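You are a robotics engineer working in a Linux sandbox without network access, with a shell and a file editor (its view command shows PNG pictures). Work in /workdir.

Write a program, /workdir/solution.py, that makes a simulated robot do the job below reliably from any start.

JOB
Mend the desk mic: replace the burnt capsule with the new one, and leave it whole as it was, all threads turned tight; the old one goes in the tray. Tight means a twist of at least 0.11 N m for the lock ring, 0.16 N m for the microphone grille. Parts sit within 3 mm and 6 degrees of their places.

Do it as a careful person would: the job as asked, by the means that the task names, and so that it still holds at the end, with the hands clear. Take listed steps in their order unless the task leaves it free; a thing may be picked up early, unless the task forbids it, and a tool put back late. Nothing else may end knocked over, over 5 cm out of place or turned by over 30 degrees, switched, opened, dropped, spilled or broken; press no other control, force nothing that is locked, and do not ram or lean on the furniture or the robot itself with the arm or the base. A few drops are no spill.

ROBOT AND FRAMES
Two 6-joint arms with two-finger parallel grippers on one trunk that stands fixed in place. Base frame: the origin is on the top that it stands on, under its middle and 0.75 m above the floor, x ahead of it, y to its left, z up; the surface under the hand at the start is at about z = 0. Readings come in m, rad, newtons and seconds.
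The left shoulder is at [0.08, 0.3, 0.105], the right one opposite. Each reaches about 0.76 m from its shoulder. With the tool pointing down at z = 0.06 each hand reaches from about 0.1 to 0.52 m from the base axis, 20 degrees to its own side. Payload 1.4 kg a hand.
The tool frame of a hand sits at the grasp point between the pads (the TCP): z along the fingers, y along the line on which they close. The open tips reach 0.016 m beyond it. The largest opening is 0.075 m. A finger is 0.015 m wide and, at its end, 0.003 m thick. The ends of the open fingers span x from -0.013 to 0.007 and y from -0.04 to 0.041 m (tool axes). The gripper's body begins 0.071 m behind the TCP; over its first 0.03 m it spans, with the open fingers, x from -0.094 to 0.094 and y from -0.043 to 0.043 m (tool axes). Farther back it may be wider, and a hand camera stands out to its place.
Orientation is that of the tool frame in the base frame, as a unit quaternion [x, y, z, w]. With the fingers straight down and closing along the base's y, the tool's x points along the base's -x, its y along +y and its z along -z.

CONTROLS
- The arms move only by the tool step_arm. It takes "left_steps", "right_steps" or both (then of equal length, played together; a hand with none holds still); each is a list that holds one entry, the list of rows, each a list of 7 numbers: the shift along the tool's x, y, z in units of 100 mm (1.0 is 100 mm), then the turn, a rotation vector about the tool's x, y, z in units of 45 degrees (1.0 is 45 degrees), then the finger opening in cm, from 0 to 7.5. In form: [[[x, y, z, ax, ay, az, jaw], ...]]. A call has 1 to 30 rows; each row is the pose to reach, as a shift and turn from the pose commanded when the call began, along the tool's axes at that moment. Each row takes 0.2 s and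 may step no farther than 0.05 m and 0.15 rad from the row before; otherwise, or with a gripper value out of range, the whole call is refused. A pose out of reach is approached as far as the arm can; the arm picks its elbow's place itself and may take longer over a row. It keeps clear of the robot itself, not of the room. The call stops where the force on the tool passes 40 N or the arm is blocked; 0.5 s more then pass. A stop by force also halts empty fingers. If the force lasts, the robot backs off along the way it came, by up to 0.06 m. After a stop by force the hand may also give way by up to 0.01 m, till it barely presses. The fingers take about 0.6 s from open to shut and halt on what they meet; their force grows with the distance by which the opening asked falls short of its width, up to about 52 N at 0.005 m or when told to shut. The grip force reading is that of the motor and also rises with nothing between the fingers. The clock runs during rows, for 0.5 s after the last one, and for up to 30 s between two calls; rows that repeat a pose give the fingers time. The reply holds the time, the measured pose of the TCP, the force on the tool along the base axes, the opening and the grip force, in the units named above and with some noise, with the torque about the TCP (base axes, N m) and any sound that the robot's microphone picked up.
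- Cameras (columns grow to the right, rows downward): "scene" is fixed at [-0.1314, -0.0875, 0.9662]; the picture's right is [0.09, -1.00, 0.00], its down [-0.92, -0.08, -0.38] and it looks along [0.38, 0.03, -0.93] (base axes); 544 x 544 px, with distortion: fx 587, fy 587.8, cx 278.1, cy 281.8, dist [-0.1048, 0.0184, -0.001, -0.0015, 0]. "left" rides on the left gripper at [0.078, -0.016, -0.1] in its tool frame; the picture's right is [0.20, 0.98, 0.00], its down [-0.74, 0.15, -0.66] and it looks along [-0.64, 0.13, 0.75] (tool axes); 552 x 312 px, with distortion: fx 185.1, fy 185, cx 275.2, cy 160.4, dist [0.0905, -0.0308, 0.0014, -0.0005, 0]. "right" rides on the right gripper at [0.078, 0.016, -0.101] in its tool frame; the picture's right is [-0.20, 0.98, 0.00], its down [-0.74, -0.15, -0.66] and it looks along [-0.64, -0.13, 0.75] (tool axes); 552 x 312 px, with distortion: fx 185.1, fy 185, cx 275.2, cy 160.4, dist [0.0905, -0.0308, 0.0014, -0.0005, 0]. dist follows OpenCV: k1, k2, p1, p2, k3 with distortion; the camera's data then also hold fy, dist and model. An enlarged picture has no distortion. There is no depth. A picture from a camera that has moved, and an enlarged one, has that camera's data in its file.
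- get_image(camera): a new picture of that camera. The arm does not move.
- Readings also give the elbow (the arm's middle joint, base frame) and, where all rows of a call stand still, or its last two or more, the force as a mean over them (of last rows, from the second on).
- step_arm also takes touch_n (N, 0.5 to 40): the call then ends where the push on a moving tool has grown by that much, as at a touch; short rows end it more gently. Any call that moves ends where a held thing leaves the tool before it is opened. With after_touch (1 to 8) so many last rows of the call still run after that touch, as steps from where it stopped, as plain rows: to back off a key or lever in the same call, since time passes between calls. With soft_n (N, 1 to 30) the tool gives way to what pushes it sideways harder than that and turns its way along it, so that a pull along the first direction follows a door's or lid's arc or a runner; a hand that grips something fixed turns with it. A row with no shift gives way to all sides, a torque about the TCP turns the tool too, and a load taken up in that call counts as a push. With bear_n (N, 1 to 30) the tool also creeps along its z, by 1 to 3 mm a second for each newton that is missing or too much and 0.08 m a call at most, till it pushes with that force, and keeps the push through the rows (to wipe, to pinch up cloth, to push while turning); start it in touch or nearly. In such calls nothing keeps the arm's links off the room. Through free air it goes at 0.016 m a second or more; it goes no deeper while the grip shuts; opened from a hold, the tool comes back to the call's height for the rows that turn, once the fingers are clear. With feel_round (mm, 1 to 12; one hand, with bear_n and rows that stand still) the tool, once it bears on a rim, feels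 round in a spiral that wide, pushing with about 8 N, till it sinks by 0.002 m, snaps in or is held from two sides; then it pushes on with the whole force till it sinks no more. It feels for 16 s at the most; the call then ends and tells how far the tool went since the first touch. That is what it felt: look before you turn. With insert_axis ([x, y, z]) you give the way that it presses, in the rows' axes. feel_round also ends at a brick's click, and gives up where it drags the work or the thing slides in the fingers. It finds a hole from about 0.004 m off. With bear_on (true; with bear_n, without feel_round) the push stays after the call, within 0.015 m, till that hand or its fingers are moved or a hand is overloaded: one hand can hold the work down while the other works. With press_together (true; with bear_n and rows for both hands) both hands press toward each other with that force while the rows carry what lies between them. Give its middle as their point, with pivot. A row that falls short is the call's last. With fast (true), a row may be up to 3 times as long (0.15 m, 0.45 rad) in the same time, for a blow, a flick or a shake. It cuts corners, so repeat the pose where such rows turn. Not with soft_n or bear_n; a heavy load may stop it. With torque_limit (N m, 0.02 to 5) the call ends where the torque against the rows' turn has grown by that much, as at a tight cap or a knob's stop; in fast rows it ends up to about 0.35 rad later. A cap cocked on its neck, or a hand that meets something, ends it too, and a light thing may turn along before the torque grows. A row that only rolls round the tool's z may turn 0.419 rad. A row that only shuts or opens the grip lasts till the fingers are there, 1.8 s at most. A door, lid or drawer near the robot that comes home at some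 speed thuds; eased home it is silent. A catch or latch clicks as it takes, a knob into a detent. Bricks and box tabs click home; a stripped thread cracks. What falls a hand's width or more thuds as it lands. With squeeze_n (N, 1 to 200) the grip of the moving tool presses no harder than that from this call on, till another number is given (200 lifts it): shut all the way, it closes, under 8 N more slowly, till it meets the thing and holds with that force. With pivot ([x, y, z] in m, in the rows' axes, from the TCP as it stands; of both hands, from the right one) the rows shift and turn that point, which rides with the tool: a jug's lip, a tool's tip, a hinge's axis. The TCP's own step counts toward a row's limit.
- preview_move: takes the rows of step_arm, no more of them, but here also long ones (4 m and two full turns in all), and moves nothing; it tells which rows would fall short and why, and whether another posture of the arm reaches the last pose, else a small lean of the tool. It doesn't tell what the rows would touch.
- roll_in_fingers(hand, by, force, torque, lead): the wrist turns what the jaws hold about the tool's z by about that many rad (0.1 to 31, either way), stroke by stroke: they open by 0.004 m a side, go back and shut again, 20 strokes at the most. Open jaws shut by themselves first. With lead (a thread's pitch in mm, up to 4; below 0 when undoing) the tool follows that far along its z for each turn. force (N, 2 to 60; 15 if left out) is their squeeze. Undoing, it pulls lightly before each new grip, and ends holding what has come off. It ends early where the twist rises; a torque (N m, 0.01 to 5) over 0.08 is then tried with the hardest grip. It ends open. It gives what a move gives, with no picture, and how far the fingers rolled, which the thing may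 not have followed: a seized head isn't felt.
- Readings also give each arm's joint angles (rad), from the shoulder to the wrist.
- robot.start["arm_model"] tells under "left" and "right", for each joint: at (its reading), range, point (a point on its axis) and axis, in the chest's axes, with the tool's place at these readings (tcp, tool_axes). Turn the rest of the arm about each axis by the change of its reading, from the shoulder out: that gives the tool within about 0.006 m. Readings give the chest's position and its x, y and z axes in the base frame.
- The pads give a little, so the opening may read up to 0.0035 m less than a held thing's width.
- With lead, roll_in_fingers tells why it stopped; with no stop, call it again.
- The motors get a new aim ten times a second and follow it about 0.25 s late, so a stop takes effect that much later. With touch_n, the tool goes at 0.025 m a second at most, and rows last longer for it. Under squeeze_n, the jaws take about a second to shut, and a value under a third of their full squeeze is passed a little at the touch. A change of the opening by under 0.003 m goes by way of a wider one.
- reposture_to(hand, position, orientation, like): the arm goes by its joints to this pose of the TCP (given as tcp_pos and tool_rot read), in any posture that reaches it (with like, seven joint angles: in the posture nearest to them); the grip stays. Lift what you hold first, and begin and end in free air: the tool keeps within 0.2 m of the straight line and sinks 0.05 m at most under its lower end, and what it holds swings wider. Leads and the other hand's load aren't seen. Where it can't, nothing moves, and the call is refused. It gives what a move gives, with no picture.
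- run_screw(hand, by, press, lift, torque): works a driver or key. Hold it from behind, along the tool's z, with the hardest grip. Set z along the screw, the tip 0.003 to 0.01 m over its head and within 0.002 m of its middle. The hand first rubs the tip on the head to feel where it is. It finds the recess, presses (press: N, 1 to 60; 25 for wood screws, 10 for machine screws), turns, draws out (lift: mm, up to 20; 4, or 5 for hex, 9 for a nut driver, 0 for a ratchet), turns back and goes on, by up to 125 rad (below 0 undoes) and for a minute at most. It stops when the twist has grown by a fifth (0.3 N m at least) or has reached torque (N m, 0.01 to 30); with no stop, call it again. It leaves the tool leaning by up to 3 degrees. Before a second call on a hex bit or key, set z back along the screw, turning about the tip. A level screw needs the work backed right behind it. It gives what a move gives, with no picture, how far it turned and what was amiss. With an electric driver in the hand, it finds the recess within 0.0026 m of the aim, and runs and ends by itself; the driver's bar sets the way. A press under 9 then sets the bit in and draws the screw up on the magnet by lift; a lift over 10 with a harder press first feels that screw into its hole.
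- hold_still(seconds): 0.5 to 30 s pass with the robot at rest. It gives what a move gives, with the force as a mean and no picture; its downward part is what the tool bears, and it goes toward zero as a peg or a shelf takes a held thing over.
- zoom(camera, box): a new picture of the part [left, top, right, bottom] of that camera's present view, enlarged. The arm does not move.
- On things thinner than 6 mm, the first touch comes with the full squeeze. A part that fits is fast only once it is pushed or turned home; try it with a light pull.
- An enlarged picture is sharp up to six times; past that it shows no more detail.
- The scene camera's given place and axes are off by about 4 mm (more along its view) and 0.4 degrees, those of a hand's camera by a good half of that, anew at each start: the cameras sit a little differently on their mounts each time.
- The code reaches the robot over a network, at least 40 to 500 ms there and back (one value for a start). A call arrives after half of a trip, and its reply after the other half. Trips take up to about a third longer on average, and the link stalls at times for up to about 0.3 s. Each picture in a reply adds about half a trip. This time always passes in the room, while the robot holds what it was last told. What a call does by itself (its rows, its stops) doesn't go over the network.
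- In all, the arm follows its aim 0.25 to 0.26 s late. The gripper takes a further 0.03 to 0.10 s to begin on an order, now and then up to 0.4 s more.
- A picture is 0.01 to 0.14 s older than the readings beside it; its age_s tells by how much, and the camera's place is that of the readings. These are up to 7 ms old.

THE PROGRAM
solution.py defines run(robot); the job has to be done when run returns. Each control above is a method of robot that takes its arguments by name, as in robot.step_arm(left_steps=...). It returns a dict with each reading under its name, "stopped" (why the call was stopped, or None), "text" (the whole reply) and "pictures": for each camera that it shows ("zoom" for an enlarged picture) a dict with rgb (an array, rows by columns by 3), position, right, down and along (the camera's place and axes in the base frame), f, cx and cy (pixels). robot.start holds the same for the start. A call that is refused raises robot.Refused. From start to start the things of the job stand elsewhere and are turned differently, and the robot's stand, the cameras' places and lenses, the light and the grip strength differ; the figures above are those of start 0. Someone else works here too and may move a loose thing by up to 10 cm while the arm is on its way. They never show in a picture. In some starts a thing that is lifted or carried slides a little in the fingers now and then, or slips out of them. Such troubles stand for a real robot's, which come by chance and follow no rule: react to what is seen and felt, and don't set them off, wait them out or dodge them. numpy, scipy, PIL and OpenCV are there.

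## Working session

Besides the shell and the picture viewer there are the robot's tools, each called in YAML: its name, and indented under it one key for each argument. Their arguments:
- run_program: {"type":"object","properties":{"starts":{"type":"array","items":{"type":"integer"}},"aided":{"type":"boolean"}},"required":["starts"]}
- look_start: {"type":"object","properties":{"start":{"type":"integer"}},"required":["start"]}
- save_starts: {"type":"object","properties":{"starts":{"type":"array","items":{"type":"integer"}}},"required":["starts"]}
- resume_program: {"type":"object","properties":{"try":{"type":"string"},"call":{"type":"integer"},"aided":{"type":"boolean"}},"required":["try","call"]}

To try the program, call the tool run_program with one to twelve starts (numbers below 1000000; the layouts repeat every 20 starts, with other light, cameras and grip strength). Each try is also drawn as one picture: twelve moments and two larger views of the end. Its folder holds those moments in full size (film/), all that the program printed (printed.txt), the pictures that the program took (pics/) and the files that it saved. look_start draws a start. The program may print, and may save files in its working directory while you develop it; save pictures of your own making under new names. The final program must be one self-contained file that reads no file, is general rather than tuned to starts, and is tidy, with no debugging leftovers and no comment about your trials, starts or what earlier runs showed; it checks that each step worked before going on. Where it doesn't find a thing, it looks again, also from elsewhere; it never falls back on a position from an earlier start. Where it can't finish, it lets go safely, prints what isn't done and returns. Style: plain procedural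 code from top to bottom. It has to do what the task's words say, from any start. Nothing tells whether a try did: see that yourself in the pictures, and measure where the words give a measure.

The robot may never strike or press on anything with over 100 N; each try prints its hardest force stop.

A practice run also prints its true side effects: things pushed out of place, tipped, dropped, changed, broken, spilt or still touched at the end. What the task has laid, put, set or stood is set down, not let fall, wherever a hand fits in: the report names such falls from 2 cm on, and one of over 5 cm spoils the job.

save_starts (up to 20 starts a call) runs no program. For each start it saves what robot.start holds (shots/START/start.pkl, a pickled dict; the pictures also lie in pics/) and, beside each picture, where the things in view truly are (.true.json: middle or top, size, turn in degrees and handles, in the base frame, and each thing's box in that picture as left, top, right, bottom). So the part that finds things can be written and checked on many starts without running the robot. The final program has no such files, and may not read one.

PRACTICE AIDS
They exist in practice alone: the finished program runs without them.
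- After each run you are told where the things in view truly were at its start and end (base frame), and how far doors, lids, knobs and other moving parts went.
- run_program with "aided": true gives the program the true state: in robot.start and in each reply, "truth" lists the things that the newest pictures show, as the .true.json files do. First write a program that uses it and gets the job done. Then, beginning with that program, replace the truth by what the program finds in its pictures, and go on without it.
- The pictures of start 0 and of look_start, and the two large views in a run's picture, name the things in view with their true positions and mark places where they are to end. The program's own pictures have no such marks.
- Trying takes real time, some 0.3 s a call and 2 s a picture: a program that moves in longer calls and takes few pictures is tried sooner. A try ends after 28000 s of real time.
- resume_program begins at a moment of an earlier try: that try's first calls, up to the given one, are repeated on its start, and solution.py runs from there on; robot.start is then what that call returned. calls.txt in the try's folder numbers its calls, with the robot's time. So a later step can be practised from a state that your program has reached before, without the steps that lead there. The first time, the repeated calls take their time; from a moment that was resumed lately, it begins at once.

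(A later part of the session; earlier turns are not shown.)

View /workdir/dev/t.png

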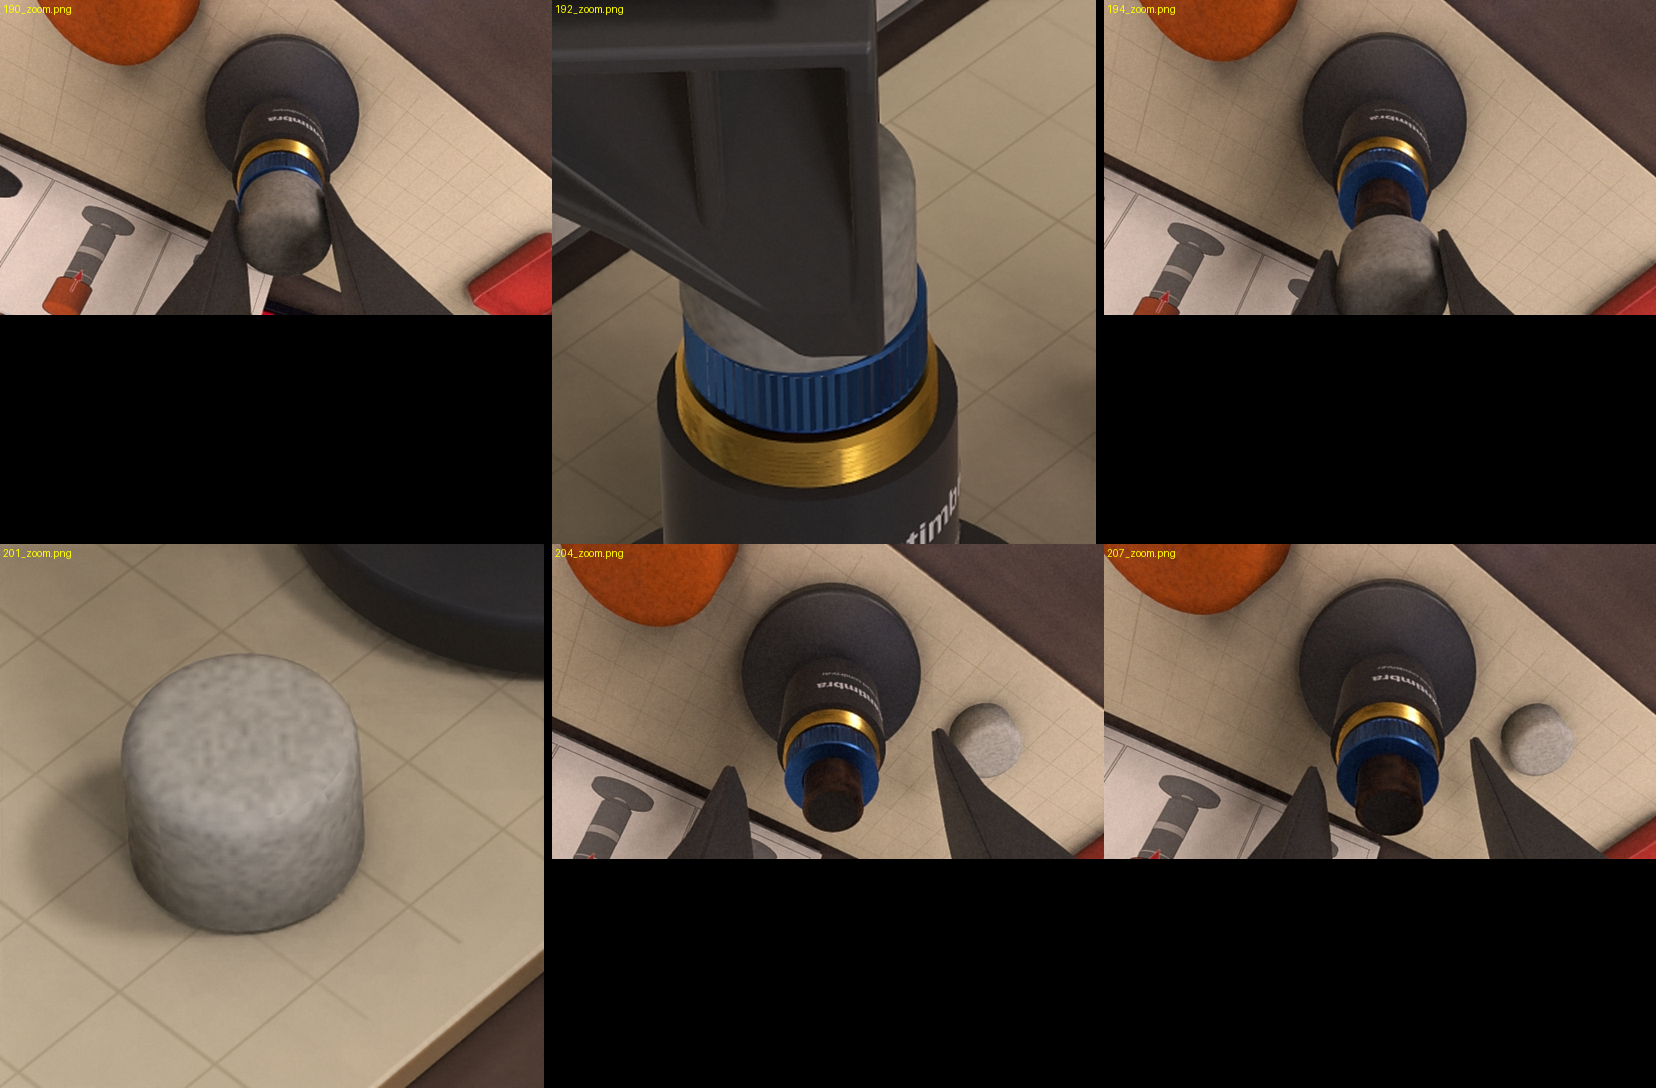

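```bash
cd /workdir; ls; ls dev runs; cat dev/lib0.py
```

```text
dev
pics
runs
shots
solution.py
start0
dev:
e1.py
e10.py
e2.py
e3.py
e4.py
e5.py
e6.py
e7.py
e8.py
e9.py
fit0.py
kin.py
lib0.py
lib1.py
o1.py
o2.py
off.py
sc0.png
sc12.png
sc18.png
sc6.png
t.png
tile.py

runs:
002_start14
003_start3
004_start10
005_start10
006_start10
006_start8
007_start10
008_start10
009_start17
010_start10
011_start10
012_start10
013_start10
import numpy as np, cv2, pickle
from scipy.spatial.transform import Rotation as Rot
np.set_printoptions(precision=4,suppress=True,linewidth=200)
DOWN=np.diag([-1.,1,-1])
ST={}
def down(yaw): return Rot.from_euler('z',yaw,degrees=True).as_matrix()@DOWN
def side(az,dip):
    z=np.array([np.cos(np.radians(az))*np.cos(np.radians(dip)),np.sin(np.radians(az))*np.cos(np.radians(dip)),-np.sin(np.radians(dip))])
    x=-(np.array([0,0,1.])-z*z[2]); x/=np.linalg.norm(x)
    return np.c_[x,np.cross(z,x),z]
def pose(h):
    r=ST['r']; return np.array(r[h+'_tcp_pos']),Rot.from_quat(r[h+'_tool_rot']).as_matrix()
def call(name,**k):
    r=getattr(ST['robot'],name)(**k)
    if 'left_tcp_pos' in r: ST['r']=r
    return r
def init(robot):
    ST['robot']=robot; ST['r']=robot.start; ST['jaw']={h:min(7.5,robot.start[h+'_width']*100) for h in('left','right')}
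def rel(h,d,w,jaw=None,step=0.025,hold=0,astep=0.13,**k):
    # d, w in tool axes
    if jaw is not None: ST['jaw'][h]=jaw
    d=np.array(d,float); w=np.array(w,float)
    n=int(max(1,np.ceil(np.linalg.norm(d)/step),np.ceil(np.linalg.norm(w)/astep)))
    rows=[list(np.r_[d*10*i/n,w/(np.pi/4)*i/n,ST['jaw'][h]]) for i in range(1,n+1)]
    rows+=[rows[-1]]*hold
    return call('step_arm',**{h+'_steps':[rows]},**k)
def go(h,p,R=None,**k):
    p0,R0=pose(h)
    if R is None: R=R0
    return rel(h,R0.T@(np.array(p)-p0),Rot.from_matrix(R0.T@R).as_rotvec(),**k)
def show(h,tag=''):
    r=ST['r']; p,R=pose(h)
    print(tag,r['time_s'],h,p,'z',R[:,2],'yaw %.1f'%np.degrees(np.arctan2(-R[1,0],-R[0,0])),'F',r[h+'_wrist_force'],'T',r[h+'_torque'],'w',r[h+'_width'],r[h+'_grip_force'],r['stopped'])
def proj(pic,P):
    d=np.atleast_2d(P)-pic['position']; z=d@pic['along']; x=d@pic['right']/z; y=d@pic['down']/z
    if 'dist' in pic:
        k1,k2,p1,p2,k3=pic['dist']; r2=x*x+y*y; g=1+k1*r2+k2*r2**2+k3*r2**3
        x,y=x*g+2*p1*x*y+p2*(r2+2*x*x),y*g+p1*(r2+2*y*y)+2*p2*x*y
    return np.c_[pic['f']*x+pic['cx'],pic.get('fy',pic['f'])*y+pic['cy']]
def szoom(P,rad):
    pic=ST['robot'].start['pictures']['scene'] if 'scene' in ST['robot'].start['pictures'] else ST.setdefault('scene',None) or call('get_image',camera='scene')['pictures']['scene']
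    ST['scene']=pic
    u=proj(pic,P)[0]; h=rad*pic['f']/((np.array(P)-pic['position'])@pic['along'])
    u=np.clip(u,h,544-h)
    return call('zoom',camera='scene',box=[float(v) for v in np.r_[u-h,u+h]])
def truth(r=None):
    for t in (r or ST['r']).get('truth',[]):
        if any(k in t['name'] for k in('key','wire','plug','speaker','cord','leaflet','board')): continue
        s=' '.join(map(str,('   T',t['name'],t.get('centre',t.get('top')),t.get('size'),'yaw',t.get('yaw'),'tilt',t.get('tilt'),t.get('foot_top_z'),{k:v for k,v in t.items() if k not in('name','centre','top','size','yaw','tilt','foot_top_z','box')} or '')))
        if ST.setdefault('seen',{}).get(t['name'])!=s and 'tray' not in s: print(s)
        ST['seen'][t['name']]=s
import builtins
_LOG=open('log.txt','w')
def print(*a): builtins.print(*a,file=_LOG,flush=True)
def cam_of(h):
    st=ST['robot'].start
    if h not in ST.setdefault('mount',{}):
        pic=st['pictures'][h] if h in st['pictures'] else call('get_image',camera=h)['pictures'][h]
        r=st if h in st['pictures'] else ST['r']
        p,R=np.array(r[h+'_tcp_pos']),Rot.from_quat(r[h+'_tool_rot']).as_matrix()
        ST['mount'][h]=({k:v for k,v in pic.items() if k!='rgb'},p,R)
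    pic,p0,R0=ST['mount'][h]; p,R=pose(h); pic=dict(pic)
    pic['position']=p+R@R0.T@(pic['position']-p0)
    for k in('right','down','along'): pic[k]=R@R0.T@pic[k]
    return pic
def hzoom(h,P,rad):
    pic=cam_of(h)
    u=proj(pic,P)[0]; s=min(155,rad*pic['f']/((np.array(P)-pic['position'])@pic['along']))
    u=np.clip(u,[s,s],[552-s,312-s])
    r=call('zoom',camera=h,box=[float(v) for v in np.r_[u-s,u+s]])
    keep(r); return r
def keep(r):
    ST['n']=ST.get('n',0)+1
    pickle.dump({k:v for k,v in r.items()}|{'state':{k:v for k,v in ST['r'].items() if k!='pictures'}},open('k%02d.pkl'%ST['n'],'wb'))
def thing(name,r=None):
    for t in (r or ST['r'])['truth']:
        if t['name']==name: return np.array(t.get('centre',t.get('top')))
def settle(h,p,R,n=2,**k):
    for i in range(n): go(h,p,R,hold=1,**k)
IDX=[0,1,3,4,5,6]
def fk(h,q):
    m=ST['model'][h]; R=np.eye(3); t=np.zeros(3); ax=[]; pt=[]
    for i,qi in zip(IDX,q):
        a=np.array(m['axis'][i]); a=a/np.linalg.norm(a); p=np.array(m['point'][i])
        ax.append(R@a); pt.append(R@p+t)
        Ri=Rot.from_rotvec(a*(qi-m['at'][i])).as_matrix()
        t=t+R@(p-Ri@p); R=R@Ri
    p=R@np.array(m['tcp'])+t; ax=np.array(ax)
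    J=np.r_[np.cross(ax,p-np.array(pt)).T,ax.T]
    return p+np.array([0,0,.105]),R@Rot.from_matrix(np.array(m['tool_axes']).T).as_matrix(),J
def joints(h): return np.array(ST['r'][h+'_joint angles'])[IDX]
def ik(h,p,R,q):
    q=np.array(q,float)
    for i in range(30):
        p0,R0,J=fk(h,q); e=np.r_[p-p0,Rot.from_matrix(R@R0.T).as_rotvec()]
        dq=np.linalg.solve(J.T@J+1e-6*np.eye(6),J.T@e); q+=dq*min(1,.3/(abs(dq).max()+1e-12))
        if abs(dq).max()<1e-6: break
    return q
def jrows(h,q0,qs,**k):
    full=[]; prev=q0
    for q in qs:
        (pa,Ra,_),(pb,Rb,_)=fk(h,prev),fk(h,q)
        n=int(np.ceil(max(1e-9,np.linalg.norm(pb-pa)/.045,Rot.from_matrix(Ra.T@Rb).magnitude()/(.42 if k.get('fast') else .146))))
        full+=[prev+(q-prev)*(i+1)/n for i in range(n)]; prev=q
    for s in range(0,len(full),30):
        p0,R0,_=fk(h,q0); rows=[]
        for q in full[s:s+30]:
            p,R,_=fk(h,q); rows.append(list(np.r_[R0.T@(p-p0)*10,Rot.from_matrix(R0.T@R).as_rotvec()/(np.pi/4),ST['jaw'][h]]))
        r=call('step_arm',**{h+'_steps':[rows]},**k); q0=q
        if r['stopped']: break
    return r
def said(r):
    print('  said:',r['stopped'],[l for l in r['text'].split('\n') if not l.startswith(('left','right_','chest','time'))])
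```

```bash
cd /workdir; cat dev/fit0.py; cat dev/lib1.py
```

```text
def unit(v):
    return v/np.linalg.norm(v)
def rounded(r,h,fr,top=True,n=3):
    a=np.linspace(0,np.pi/2,n+1)
    pts=[(r-fr+fr*np.cos(t),h-fr+fr*np.sin(t)) for t in a]
    return pts
def outline(body,eye,step=0.0012):
    """edge points of a turned body: positions, tangents"""
    prof,marks,o,a=body['prof'],body['marks'],body['o'],body['a']
    c=eye-o; ch=c@a; e1=c-ch*a; rho=np.linalg.norm(e1); e1=e1/rho; e2=np.cross(a,e1)
    seg=np.diff(prof,axis=0); L=np.linalg.norm(seg,axis=1); nr,nh=seg[:,1]/L,-seg[:,0]/L
    out=[]
    for i in range(len(seg)):
        if nr[i]>1e-6:
            ct=(nr[i]*prof[i,0]+nh[i]*(prof[i,1]-ch))/(nr[i]*rho)
            if abs(ct)<1:
                n=max(1,int(L[i]/step)); t=(np.arange(n)+.5)/n
                q=prof[i]+t[:,None]*seg[i]
                for s in(1,-1):
                    st=s*np.sqrt(1-ct*ct)
                    out.append(np.c_[q[:,0]*ct,q[:,0]*st,q[:,1],np.tile([seg[i,0]*ct,seg[i,0]*st,seg[i,1]]/L[i],(n,1)),np.tile([nr[i]*ct,nr[i]*st,nh[i]],(n,1)),np.ones(n)])
        if i==0: continue
        r,h=prof[i]; n=int(2*np.pi*r/step)+1; th=(np.arange(n)+.5)*2*np.pi/n; ct,st=np.cos(th),np.sin(th)
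        f0=nr[i-1]*(r-rho*ct)+nh[i-1]*(h-ch)<0; f1=nr[i]*(r-rho*ct)+nh[i]*(h-ch)<0
        convex=seg[i-1,0]*seg[i,1]-seg[i-1,1]*seg[i,0]>1e-12
        sil=(f0!=f1)&convex
        k=sil|((f0&f1)&any(abs(r-m[0])+abs(h-m[1])<1e-6 for m in marks))
        mr,mh=nr[i-1]+nr[i],nh[i-1]+nh[i]
        out.append(np.c_[r*ct,r*st,h+0*ct,-st,ct,0*ct,mr*ct,mr*st,mh+0*ct,sil][k])
    out=np.vstack(out); B=np.array([e1,e2,a])
    return o+out[:,:3]@B,out[:,3:6]@B,out[:,6:9]@B,out[:,9]>0
def hidden(P,eye,bodies):
    d=eye-P; d/=np.linalg.norm(d,axis=1)[:,None]
    t=np.r_[0.0005:0.01:0.001,0.01:0.16:0.002]
    Q=P[:,None]+t[None,:,None]*d[:,None]
    hid=np.zeros(len(P),bool)
    for b in bodies:
        q=Q-b['o']; h=q@b['a']; r=np.sqrt(np.maximum((q*q).sum(-1)-h*h,0))
        pr=b['prof']; hh=np.maximum.accumulate(pr[:,1])+np.arange(len(pr))*1e-8
        R=np.interp(h,hh,pr[:,0],left=0,right=0)
        hid|=((r<R-0.0003)&(h>hh[0]+0.0002)&(h<hh[-1]-0.0002)).any(1)
    return hid
def edges(pic,bodies,others=(),mask=None,step=0.0012):
    eye=pic['position']
    parts=[outline(b,eye,step) for b in bodies]
    P,T,N,S=[np.concatenate([p[i] for p in parts]) for i in range(4)]
    W=np.concatenate([np.full(len(p[0]),i) for i,p in enumerate(parts)])
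    u=proj(pic,P); t=proj(pic,P+T*1e-4)-u; t/=np.linalg.norm(t,axis=1)[:,None]+1e-12
    n=np.c_[t[:,1],-t[:,0]]
    n*=np.where(((proj(pic,P+N*1e-4)-u)*n).sum(1)<0,-1,1)[:,None]
    H,Wd=pic['rgb'].shape[:2]
    k=(u[:,0]>3)&(u[:,0]<Wd-4)&(u[:,1]>3)&(u[:,1]<H-4)
    k[k]=~hidden(P[k],eye,list(bodies)+list(others))
    if mask is not None: k[k]=mask[u[k,1].astype(int),u[k,0].astype(int)]==0
    return P[k],u[k],n[k],S[k],W[k]
def feat(rgb,sig=0.8):
    f=np.log(cv2.GaussianBlur(rgb.astype(np.float32),(0,0),sig)+25)
    m=f.mean(2,keepdims=True)
    return (m*0.6+(f-m)*1.5).astype(np.float32)
def strips(F,u,n,R):
    s=np.arange(-R-1,R+1.01,0.5)
    X=(u[:,None]+s[None,:,None]*n[:,None]).astype(np.float32)
    t=np.c_[-n[:,1],n[:,0]].astype(np.float32)[:,None]
    V=sum(cv2.remap(F,X[...,0]+k*t[...,0],X[...,1]+k*t[...,1],cv2.INTER_LINEAR,borderMode=cv2.BORDER_REPLICATE) for k in(-1.5,0,1.5))/3
    G=np.linalg.norm(V[:,4:]-V[:,:-4],axis=2)
    return s[2:-2],G
def moved(bodies,x,c):
    R=Rot.from_rotvec(x[3:]).as_matrix()
    return [dict(b,o=c+R@(b['o']-c)+x[:3],a=R@b['a']) for b in bodies]
def fit(pic,bodies,others=(),mask=None,ranges=(12,8,5,3,2,2),sp=0.01,sa=0.1,dbg=None):
    F=feat(pic['rgb'])
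    tot=np.zeros(6); prior=np.diag(np.r_[[1/sp**2]*3,[1/sa**2]*3])
    for R in ranges:
        P,u,n,S,W=edges(pic,bodies,others,mask)
        c=P.mean(0)
        s,G=strips(F,u,n,R)
        pk=np.zeros_like(G); pk[:,1:-1]=np.where((G[:,1:-1]>=G[:,:-2])&(G[:,1:-1]>G[:,2:]),G[:,1:-1],0)
        j=np.clip((pk*np.exp(-.5*(s/R)**2)).argmax(1),1,len(s)-2); i=np.arange(len(j))
        g0,g1,g2=G[i,j-1],G[i,j],G[i,j+1]
        d=s[j]+.5*np.clip(.5*(g0-g2)/np.minimum(g0-2*g1+g2,-1e-6),-1,1)
        w0=np.clip(pk[i,j]/0.25,0,1)**2
        J=np.stack([((proj(pic,P+(e[:3]+np.cross(e[3:],P-c))*1e-5)-u)*n).sum(1)/1e-5 for e in np.eye(6)],1)
        x=np.zeros(6)
        for sc in np.geomspace(R,max(.6,R/5),6):
            w=w0/(1+((d-J@x)/sc)**2)**2/8
            A=J.T@(J*w[:,None])+prior
            x=np.linalg.solve(A,J.T@(w*d)-prior@tot)
        tot+=x; bodies=moved(bodies,x,c)
    res=d-J@x; good=(abs(res)<1.2)&(w0>.15)
    if dbg is not None: dbg.append(draw(pic,u+n*(J@x)[:,None],good))
    return bodies,good.mean(),np.sqrt(np.mean(res[good]**2))
def draw(pic,u,good=None,k=2):
    im=cv2.resize(pic['rgb'],None,fx=k,fy=k,interpolation=cv2.INTER_CUBIC)
    for i,p in enumerate(u):
        cv2.circle(im,tuple(np.round((p+.5)*k-.5).astype(int)),1,(0,255,0) if good is None or good[i] else (255,0,0),-1)
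    return im
def body(prof,marks,o,a=(0,0,1.)):
    return dict(prof=np.array(prof,float)/1000,marks=np.array(marks,float).reshape(-1,2)/1000,o=np.array(o,float),a=np.array(a,float))
def shift_search(pic,bodies,others=(),mask=None,R=40):
    P,u,n,S,W=edges(pic,bodies,others,mask,step=.002)
    F=feat(pic['rgb'],1.5); gx,gy=cv2.Sobel(F,-1,1,0)/8,cv2.Sobel(F,-1,0,1)/8
    gx,gy=[cv2.copyMakeBorder(g,R,R,R,R,cv2.BORDER_CONSTANT) for g in(gx,gy)]
    acc=0
    for (x,y),(a,b) in zip(np.round(u).astype(int),n):
        acc=acc+np.minimum(np.linalg.norm(a*gx[y:y+2*R+1,x:x+2*R+1]+b*gy[y:y+2*R+1,x:x+2*R+1],axis=2),.06)
    y,x=np.unravel_index(acc.argmax(),acc.shape)
    z=(P.mean(0)-pic['position'])@pic['along']
    d=((x-R)*pic['right']+(y-R)*pic['down'])*z/pic['f']
    return [dict(b,o=b['o']+d) for b in bodies]
SLACK=np.array([6,10,8,8,9,7])*1e-3
H='right'
def start(robot):
    init(robot); ST['model']=robot.start.get('arm_model') or pickle.loads(MODEL); ST['lag']=np.zeros(6)
def lean(p,R,pivot=0.):
    q=joints(H); c=p+R[:,2]*pivot
    for i in range(6):
        q=ik(H,p,R,q); over=q[3]-1.515
        if over<1e-3: break
        R=Rot.from_rotvec(-fk(H,q)[2][3:,3]*over*.9).as_matrix()@R; p=c-R[:,2]*pivot
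    return p,R,q
def move(p,R=None,step=.02,astep=.12,hold=0,jaw=None,pivot=0.,contact=False,gain=1.,rows=1,**k):
    if jaw is not None: ST['jaw'][H]=jaw
    pr,Rr=pose(H); q0=joints(H); pm,Rm,_=fk(H,q0)
    R=Rr if R is None else R
    d=np.array(p)-pr; w=Rot.from_matrix(R@Rm.T).as_rotvec()
    n=int(max(1,np.ceil(np.linalg.norm(d)/step),np.ceil(np.linalg.norm(w)/astep)))
    lag=ST['lag'].copy(); qs=[]; prev=q0; sure=np.zeros(6,bool)
    for i in range(1,n+1):
        q=lean(pm+d*i/n,Rot.from_rotvec(w*i/n).as_matrix()@Rm,pivot)[2]
        mv=abs(q-prev)>.0012
        lag=np.where(mv,np.sign(q-prev)*SLACK*gain,lag); prev=np.where(mv,q,prev); sure|=mv
        qs.append(prev+lag)
    c0=q0+ST['lag']
    if n<rows: qs=[c0+(qs[-1]-c0)*f for f in np.linspace(0,1,rows+1)[1:]**.6]
    r=jrows(H,c0,qs+[qs[-1]]*hold,**k)
    exact=qs[-1]-joints(H)
    ST['lag']=exact if contact else np.where(abs(joints(H)-q0)>.0015,np.where(sure,np.sign(lag)*SLACK*.85,lag),np.clip(exact,-SLACK*1.3,SLACK*1.3))
    if r['stopped']: ST['lag']=np.zeros(6)
    return r
def exact(p,R=None,tol=.0006,n=4,**k):
    R=pose(H)[1] if R is None else R
    for i in range(n):
        move(p,R,**(k|(dict(rows=3,gain=.75) if i else {})))
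        e=np.linalg.norm(pose(H)[0]-p)
        print('    exact',i,(pose(H)[0]-p)*1000,np.degrees(Rot.from_matrix(pose(H)[1]@R.T).as_rotvec()).round(1))
        if e<tol: break
def grip(jaw,n=1,**k):
    ST['jaw'][H]=jaw
    return call('step_arm',right_steps=[[[0,0,0,0,0,0,jaw]]*n],**k)
def upright(a,yaw):
    return Rot.align_vectors([a],[[0,0,1.]])[0].as_matrix()@down(yaw)
def hlook(bodies,margin=1.25):
    pic=cam_of(H); th=np.linspace(0,2*np.pi,12); pts=[]
    for b in bodies:
        for r,h in b['prof']: pts.append(b['o']+b['a']*h+r*np.c_[np.cos(th),np.sin(th),0*th])
    u=proj(pic,np.vstack(pts)); c=(u.max(0)+u.min(0))/2; s=(u.max(0)-u.min(0))/2*margin+4
    s=min(155,max(s[1],s[0]/1.75,26)); s=np.array([s*1.75,s]); c=np.clip(c,s,[552,312]-s)
    r=call('zoom',camera=H,box=[float(v) for v in np.r_[c-s,c+s]]); keep(r)
    pic=r['pictures']['zoom']; pic['position']=pic['position']+pose(H)[1]@ST.get('off',np.zeros(3))
    return pic
def locate(bodies,tag='',R=40):
    pic=hlook(bodies); dbg=[]
    B=shift_search(pic,bodies,R=R); B,q,rms=fit(pic,B,dbg=dbg)
    cv2.imwrite('f%02d.jpg'%ST['n'],dbg[0][...,::-1])
    print('  fit',tag,ST['n'],B[-1]['o']*1000,B[0]['a'],round(q,2),round(rms,2))
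    return B
BASE=[(0,0),(46,0)]+rounded(46,12,2.5)+[(7.5,12),(7.5,23),(14,23),(22.5,30),(22.5,74),(22.4,90),(0,90)]
FOAM=[(0,0),(29,0)]+rounded(29,53,8,n=4)+[(0,53)]
GRILLE=[(0,0),(22.5,0)]+rounded(22.5,62,3,n=3)+[(0,62)]
MODEL=b'\x80\x04\x95\xad\x06\x00\x00\x00\x00\x00\x00}\x94(\x8c\x04left\x94}\x94(\x8c\x02at\x94]\x94(G?\x80r\x08[\x18T\x8bG?\xdc#9\xc0\xeb\xed\xfaG\x00\x00\x00\x00\x00\x00\x00\x00G?\xf4\xdb\x810\x16HAG?\xf6\x95L\x98_\x06\xf7G?\xf8\xfb_\x1b\xefI\xcfG?\x8a\xce\xee\x0f<\xb3\xe5e\x8c\x05range\x94]\x94(]\x94(G\xc0\x04\xaa+\x17\x04\xffCG@\x08\'\xc5\xacG\x1bHe]\x94(G\xbf\xf8\x93\x01d\x84\x0e\x17G@\x00y\xd5\xe4\xa3\x83\'e]\x94(G\x00\x00\x00\x00\x00\x00\x00\x00G\x00\x00\x00\x00\x00\x00\x00\x00e]\x94(G?\xa1\xdf\xb98\x9bR\x00G@\x08oD\x91)\x88\x90e]\x94(G\xbf\xf8\x93\x01d\x84\x0e\x17G?\xf8\x93\x01d\x84\x0e\x17e]\x94(G?\xa1\xdf\xb98\x9bR\x00G@\x08\xda\x80If{_e]\x94(G\xc0\x00y\xd5\xe4\xa3\x83\'G@\x00y\xd5\xe4\xa3\x83\'ee\x8c\x05point\x94]\x94(]\x94(G?\xae\xb8Q\xeb\x85\x1e\xb8G?\xd3333333G\xbf\xa4\xf0\xd8D\xd0\x13\xa9e]\x94(G?\xb4z\xe1G\xae\x14{G?\xd3/\xecV\xd5\xcf\xabG\x00\x00\x00\x00\x00\x00\x00\x00e]\x94(G?\xb4z\xe1G\xae\x14{G?\xd3/\xecV\xd5\xcf\xabG\x00\x00\x00\x00\x00\x00\x00\x00e]\x94(G?\xc8\xa0\x90-\xe0\r\x1bG?\xd3!-w1\x8f\xc5G?\xce\x94Fs\x81\xd7\xdce]\x94(G?\xdcj~\xf9\xdb"\xd1G?\xd3\x00h\xdb\x8b\xacqG?\xd0bM\xd2\xf1\xa9\xfce]\x94(G?\xde\xe2\xeb\x1cC,\xa5G?\xd2\xfb~\x90\xff\x97$G?\xc7;dZ\x1c\xac\x08e]\x94(G?\xdcS\x8e\xf3Mj\x16G?\xd2\xfb~\x90\xff\x97$G?\xc2\xc7\x10\xcb)^\x9eee\x8c\x04axis\x94]\x94(]\x94(G\x00\x00\x00\x00\x00\x00\x00\x00G\x00\x00\x00\x00\x00\x00\x00\x00G\xbf\xf0\x00\x00\x00\x00\x00\x00e]\x94(G?\x80\x96\xbb\x98\xc7\xe2\x82G?\xf0\x00\x00\x00\x00\x00\x00G\x00\x00\x00\x00\x00\x00\x00\x00e]\x94(G\x00\x00\x00\x00\x00\x00\x00\x00G\x00\x00\x00\x00\x00\x00\x00\x00G\x00\x00\x00\x00\x00\x00\x00\x00e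]\x94(G?\x80\x96\xbb\x98\xc7\xe2\x82G?\xf0\x00\x00\x00\x00\x00\x00G\x00\x00\x00\x00\x00\x00\x00\x00e]\x94(G?\x80\x96\xbb\x98\xc7\xe2\x82G?\xf0\x00\x00\x00\x00\x00\x00G\x00\x00\x00\x00\x00\x00\x00\x00e]\x94(G?\xef\xff.H\xe8\xa7\x1eG\xbf\x80\x96\xbb\x98\xc7\xe2\x82G\xbf\x8b\x08\x9a\x02u%Fe]\x94(G?\x8b\x08\x9a\x02u%FG?\x83\x0b\xe0\xde\xd2\x88\xceG?\xef\xff.H\xe8\xa7\x1eee\x8c\x06slides\x94]\x94(\x89\x89\x89\x89\x89\x89\x89e\x8c\x03tcp\x94]\x94(G?\xd9f\xcfA\xf2\x12\xd7G?\xd2\xe2\xeb\x1cC,\xa5G?\x90\xb0\xf2{\xb2\xfe\xc5e\x8c\ttool_axes\x94]\x94(]\x94(G\xbf\xef\xff.H\xe8\xa7\x1eG\xbft\x12\x05\xbc\x01\xa3nG?\x8b=\x07\xc8K]\xcce]\x94(G\xbftz\xe1G\xae\x14{G?\xef\xff.H\xe8\xa7\x1eG\xbf\x83\x0b\xe0\xde\xd2\x88\xcee]\x94(G\xbf\x8b\x08\x9a\x02u%FG\xbf\x83\x0b\xe0\xde\xd2\x88\xceG\xbf\xef\xff.H\xe8\xa7\x1eeeu\x8c\x05right\x94}\x94(h\x03]\x94(G?\x84\xb9\xcbhH\xbe\xb6G?\xb5[\xab!\x81Z\x08G\x00\x00\x00\x00\x00\x00\x00\x00G?\xfb\xcf\x8bX\x8e6\x8fG?\xf5Z\x07\xb3R\xa8DG?\xf9\x14e\xe8\x92%1G?\x87\x97\xcc9\xff\xd6\x0feh\x05]\x94(]\x94(G\xc0\x04\xaa+\x17\x04\xffCG@\x08\'\xc5\xacG\x1bHe]\x94(G\xbf\xf8\x93\x01d\x84\x0e\x17G@\x00y\xd5\xe4\xa3\x83\'e]\x94(G\x00\x00\x00\x00\x00\x00\x00\x00G\x00\x00\x00\x00\x00\x00\x00\x00e]\x94(G?\xa1\xdf\xb98\x9bR\x00G@\x08oD\x91)\x88\x90e]\x94(G\xbf\xf8\x93\x01d\x84\x0e\x17G?\xf8\x93\x01d\x84\x0e\x17e]\x94(G?\xa1\xdf\xb98\x9bR\x00G@\x08\xda\x80If{_e]\x94(G\xc0\x00y\xd5\xe4\xa3\x83\'G@\x00y\xd5\xe4\xa3\x83\'eeh\x0e]\x94(]\x94(G?\xae\xb8Q\xeb\x85\x1e\xb8G\xbf\xd3333333G\xbf\xa4\xf0\xd8D\xd0\x13\xa9e]\x94(G?\xb4z\xe1G\xae\x14{G\xbf\xd3/\xecV\xd5\xcf\xabG\x00\x00\x00\x00\x00\x00\x00\x00e]\x94(G?\xb4z\xe1G\xae\x14{G\xbf\xd3/\xecV\xd5\xcf\xabG\x00\x00\x00\x00\x00\x00\x00\x00e]\x94(G?\xba\x1c\xac\x081&\xe9G\xbf\xd3,\xa5zxl"G?\xd0\xd6\xa1a\xe4\xf7fe]\x94(G?\xd6\xab6z\x0f\x90\x97G\xbf\xd3\x02\x0cI\xba^5G?\xd0\xac\x081&\xe9ye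]\x94(G?\xd9 [\xc0\x1a6\xe3G\xbf\xd2\xfb~\x90\xff\x97$G?\xc7\xcb\x92:)\xc7ze]\x94(G?\xd6\x90\xff\x97$tTG\xbf\xd3\x00h\xdb\x8b\xacqG?\xc3Z\x85\x87\x93\xdd\x98eeh\x17]\x94(]\x94(G\x00\x00\x00\x00\x00\x00\x00\x00G\x00\x00\x00\x00\x00\x00\x00\x00G?\xf0\x00\x00\x00\x00\x00\x00e]\x94(G\xbf\x84\xafO\r\x84M\x01G?\xf0\x00\x00\x00\x00\x00\x00G\x00\x00\x00\x00\x00\x00\x00\x00e]\x94(G\x00\x00\x00\x00\x00\x00\x00\x00G\x00\x00\x00\x00\x00\x00\x00\x00G\x00\x00\x00\x00\x00\x00\x00\x00e]\x94(G\xbf\x84\xafO\r\x84M\x01G?\xf0\x00\x00\x00\x00\x00\x00G\x00\x00\x00\x00\x00\x00\x00\x00e]\x94(G\xbf\x84\xafO\r\x84M\x01G?\xf0\x00\x00\x00\x00\x00\x00G\x00\x00\x00\x00\x00\x00\x00\x00e]\x94(G\xbf\xef\xfe\\\x91\xd1N<G\xbf\x84\xafO\r\x84M\x01G?\x8d\xb2-\x0eV\x04\x19e]\x94(G\xbf\x8d\xb2-\x0eV\x04\x19G?j6\xe2\xeb\x1cC-G\xbf\xef\xff.H\xe8\xa7\x1eeeh ]\x94(\x89\x89\x89\x89\x89\x89\x89eh"]\x94(G?\xd3\xa0\xf9\tk\xb9\x8cG\xbf\xd2\xf87\xb4\xa23\x9cG?\x95L\x98_\x06\xf6\x94eh$]\x94(]\x94(G\xbf\xef\xff.H\xe8\xa7\x1eG?V\xf0\x06\x8d\xb8\xba\xc7G?\x8d\xb2-\x0eV\x04\x19e]\x94(G?X\x93t\xbcj~\xfaG?\xf0\x00\x00\x00\x00\x00\x00G?j6\xe2\xeb\x1cC-e]\x94(G\xbf\x8d\xb2-\x0eV\x04\x19G?j6\xe2\xeb\x1cC-G\xbf\xef\xff.H\xe8\xa7\x1eeeuu.'

KP=np.array([80,80,80,10,10,10.])
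def path(poses,press=0.,hold=0,**k):
    q0=joints(H); pr,_=pose(H); off=fk(H,q0)[0]-pr
    c0=q0+ST['lag']; qs=[]; prev=q0; lag=np.clip(ST['lag'],-SLACK,SLACK)
    for i,(p,R) in enumerate(poses):
        q=ik(H,p+off,R,prev); mv=abs(q-prev)>.0012
        lag=np.where(mv,np.sign(q-prev)*SLACK*.85,lag); prev=q
        f=press[i] if np.ndim(press) else press
        qs.append(q+lag-fk(H,q)[2][2]*f/KP)
    r=jrows(H,c0,qs+[qs[-1]]*hold,**k)
    ST['lag']=qs[-1]-joints(H)
    if r['stopped']: ST['lag']=np.zeros(6)
    return r
def at(tab,yaw,h):
    ys=sorted(tab); v=np.array([np.r_[tab[y]] for y in ys]); x=np.array([np.interp(yaw,ys,c) for c in v.T]); a=unit(x[3:])
    return x[:3]+a*(h-.1),upright(a,yaw)
def yaw_now():
    R=pose(H)[1]; return np.degrees(np.arctan2(-R[1,0],-R[0,0]))
def sweep(tab,y0,y1,h0,h1,step=7.8):
    n=int(np.ceil(abs(y1-y0)/step)); return [at(tab,y0+(y1-y0)*i/n,h0+(h1-h0)*i/n) for i in range(1,n+1)]

TAB={50: (np.array([ 0.234 , -0.0893,  0.1068]), np.array([-0.0169,  0.0353,  0.9992])), 102: (np.array([ 0.237 , -0.0888,  0.1072]), np.array([-0.0227,  0.0335,  0.9992])), 155: (np.array([ 0.237 , -0.0859,  0.1073]), np.array([-0.0238,  0.0288,  0.9993])), -2: (np.array([ 0.2328, -0.0884,  0.1041]), np.array([-0.0129,  0.0371,  0.9992])), -55: (np.array([ 0.2314, -0.0856,  0.1033]), np.array([-0.0101,  0.0358,  0.9993]))}
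def pull(f):
    z=pose(H)[0][2]; p=pose(H); path([p]*3,press=[-f/3,-f*2/3,-f],hold=1); dz=pose(H)[0][2]-z; show(H,'pull %.1f mm'%(dz*1000)); return dz
def park(xy,yaw,ztop,zlow,a=np.array([-.015,.038,1]),jaw=7.5):
    a=unit(a)
    move([*xy,ztop],upright(a,yaw)); move([*xy,zlow+.015],upright(a,yaw))
    r=move([*xy,zlow-.02],upright(a,yaw),step=.003,touch_n=4); show(H,'touch'); truth()
    grip(jaw); move(pose(H)[0]+[0,0,.07]); 

BASE=[(0,0),(46,0)]+rounded(46,12,2.5)+[(7.5,12),(7.5,23),(14,23),(22.5,30),(22.5,74),(19.6,74),(19.6,81),(15,81),(15,90),(0,90)]
BMARK=[(22.5,74),(19.6,74),(19.6,81)]
RING=[(0,0),(18,0),(18,11),(17,12),(0,12)]
LINER=[(0,0),(17.3,0)]+rounded(17.3,26,6,n=3)+[(0,26)]
```

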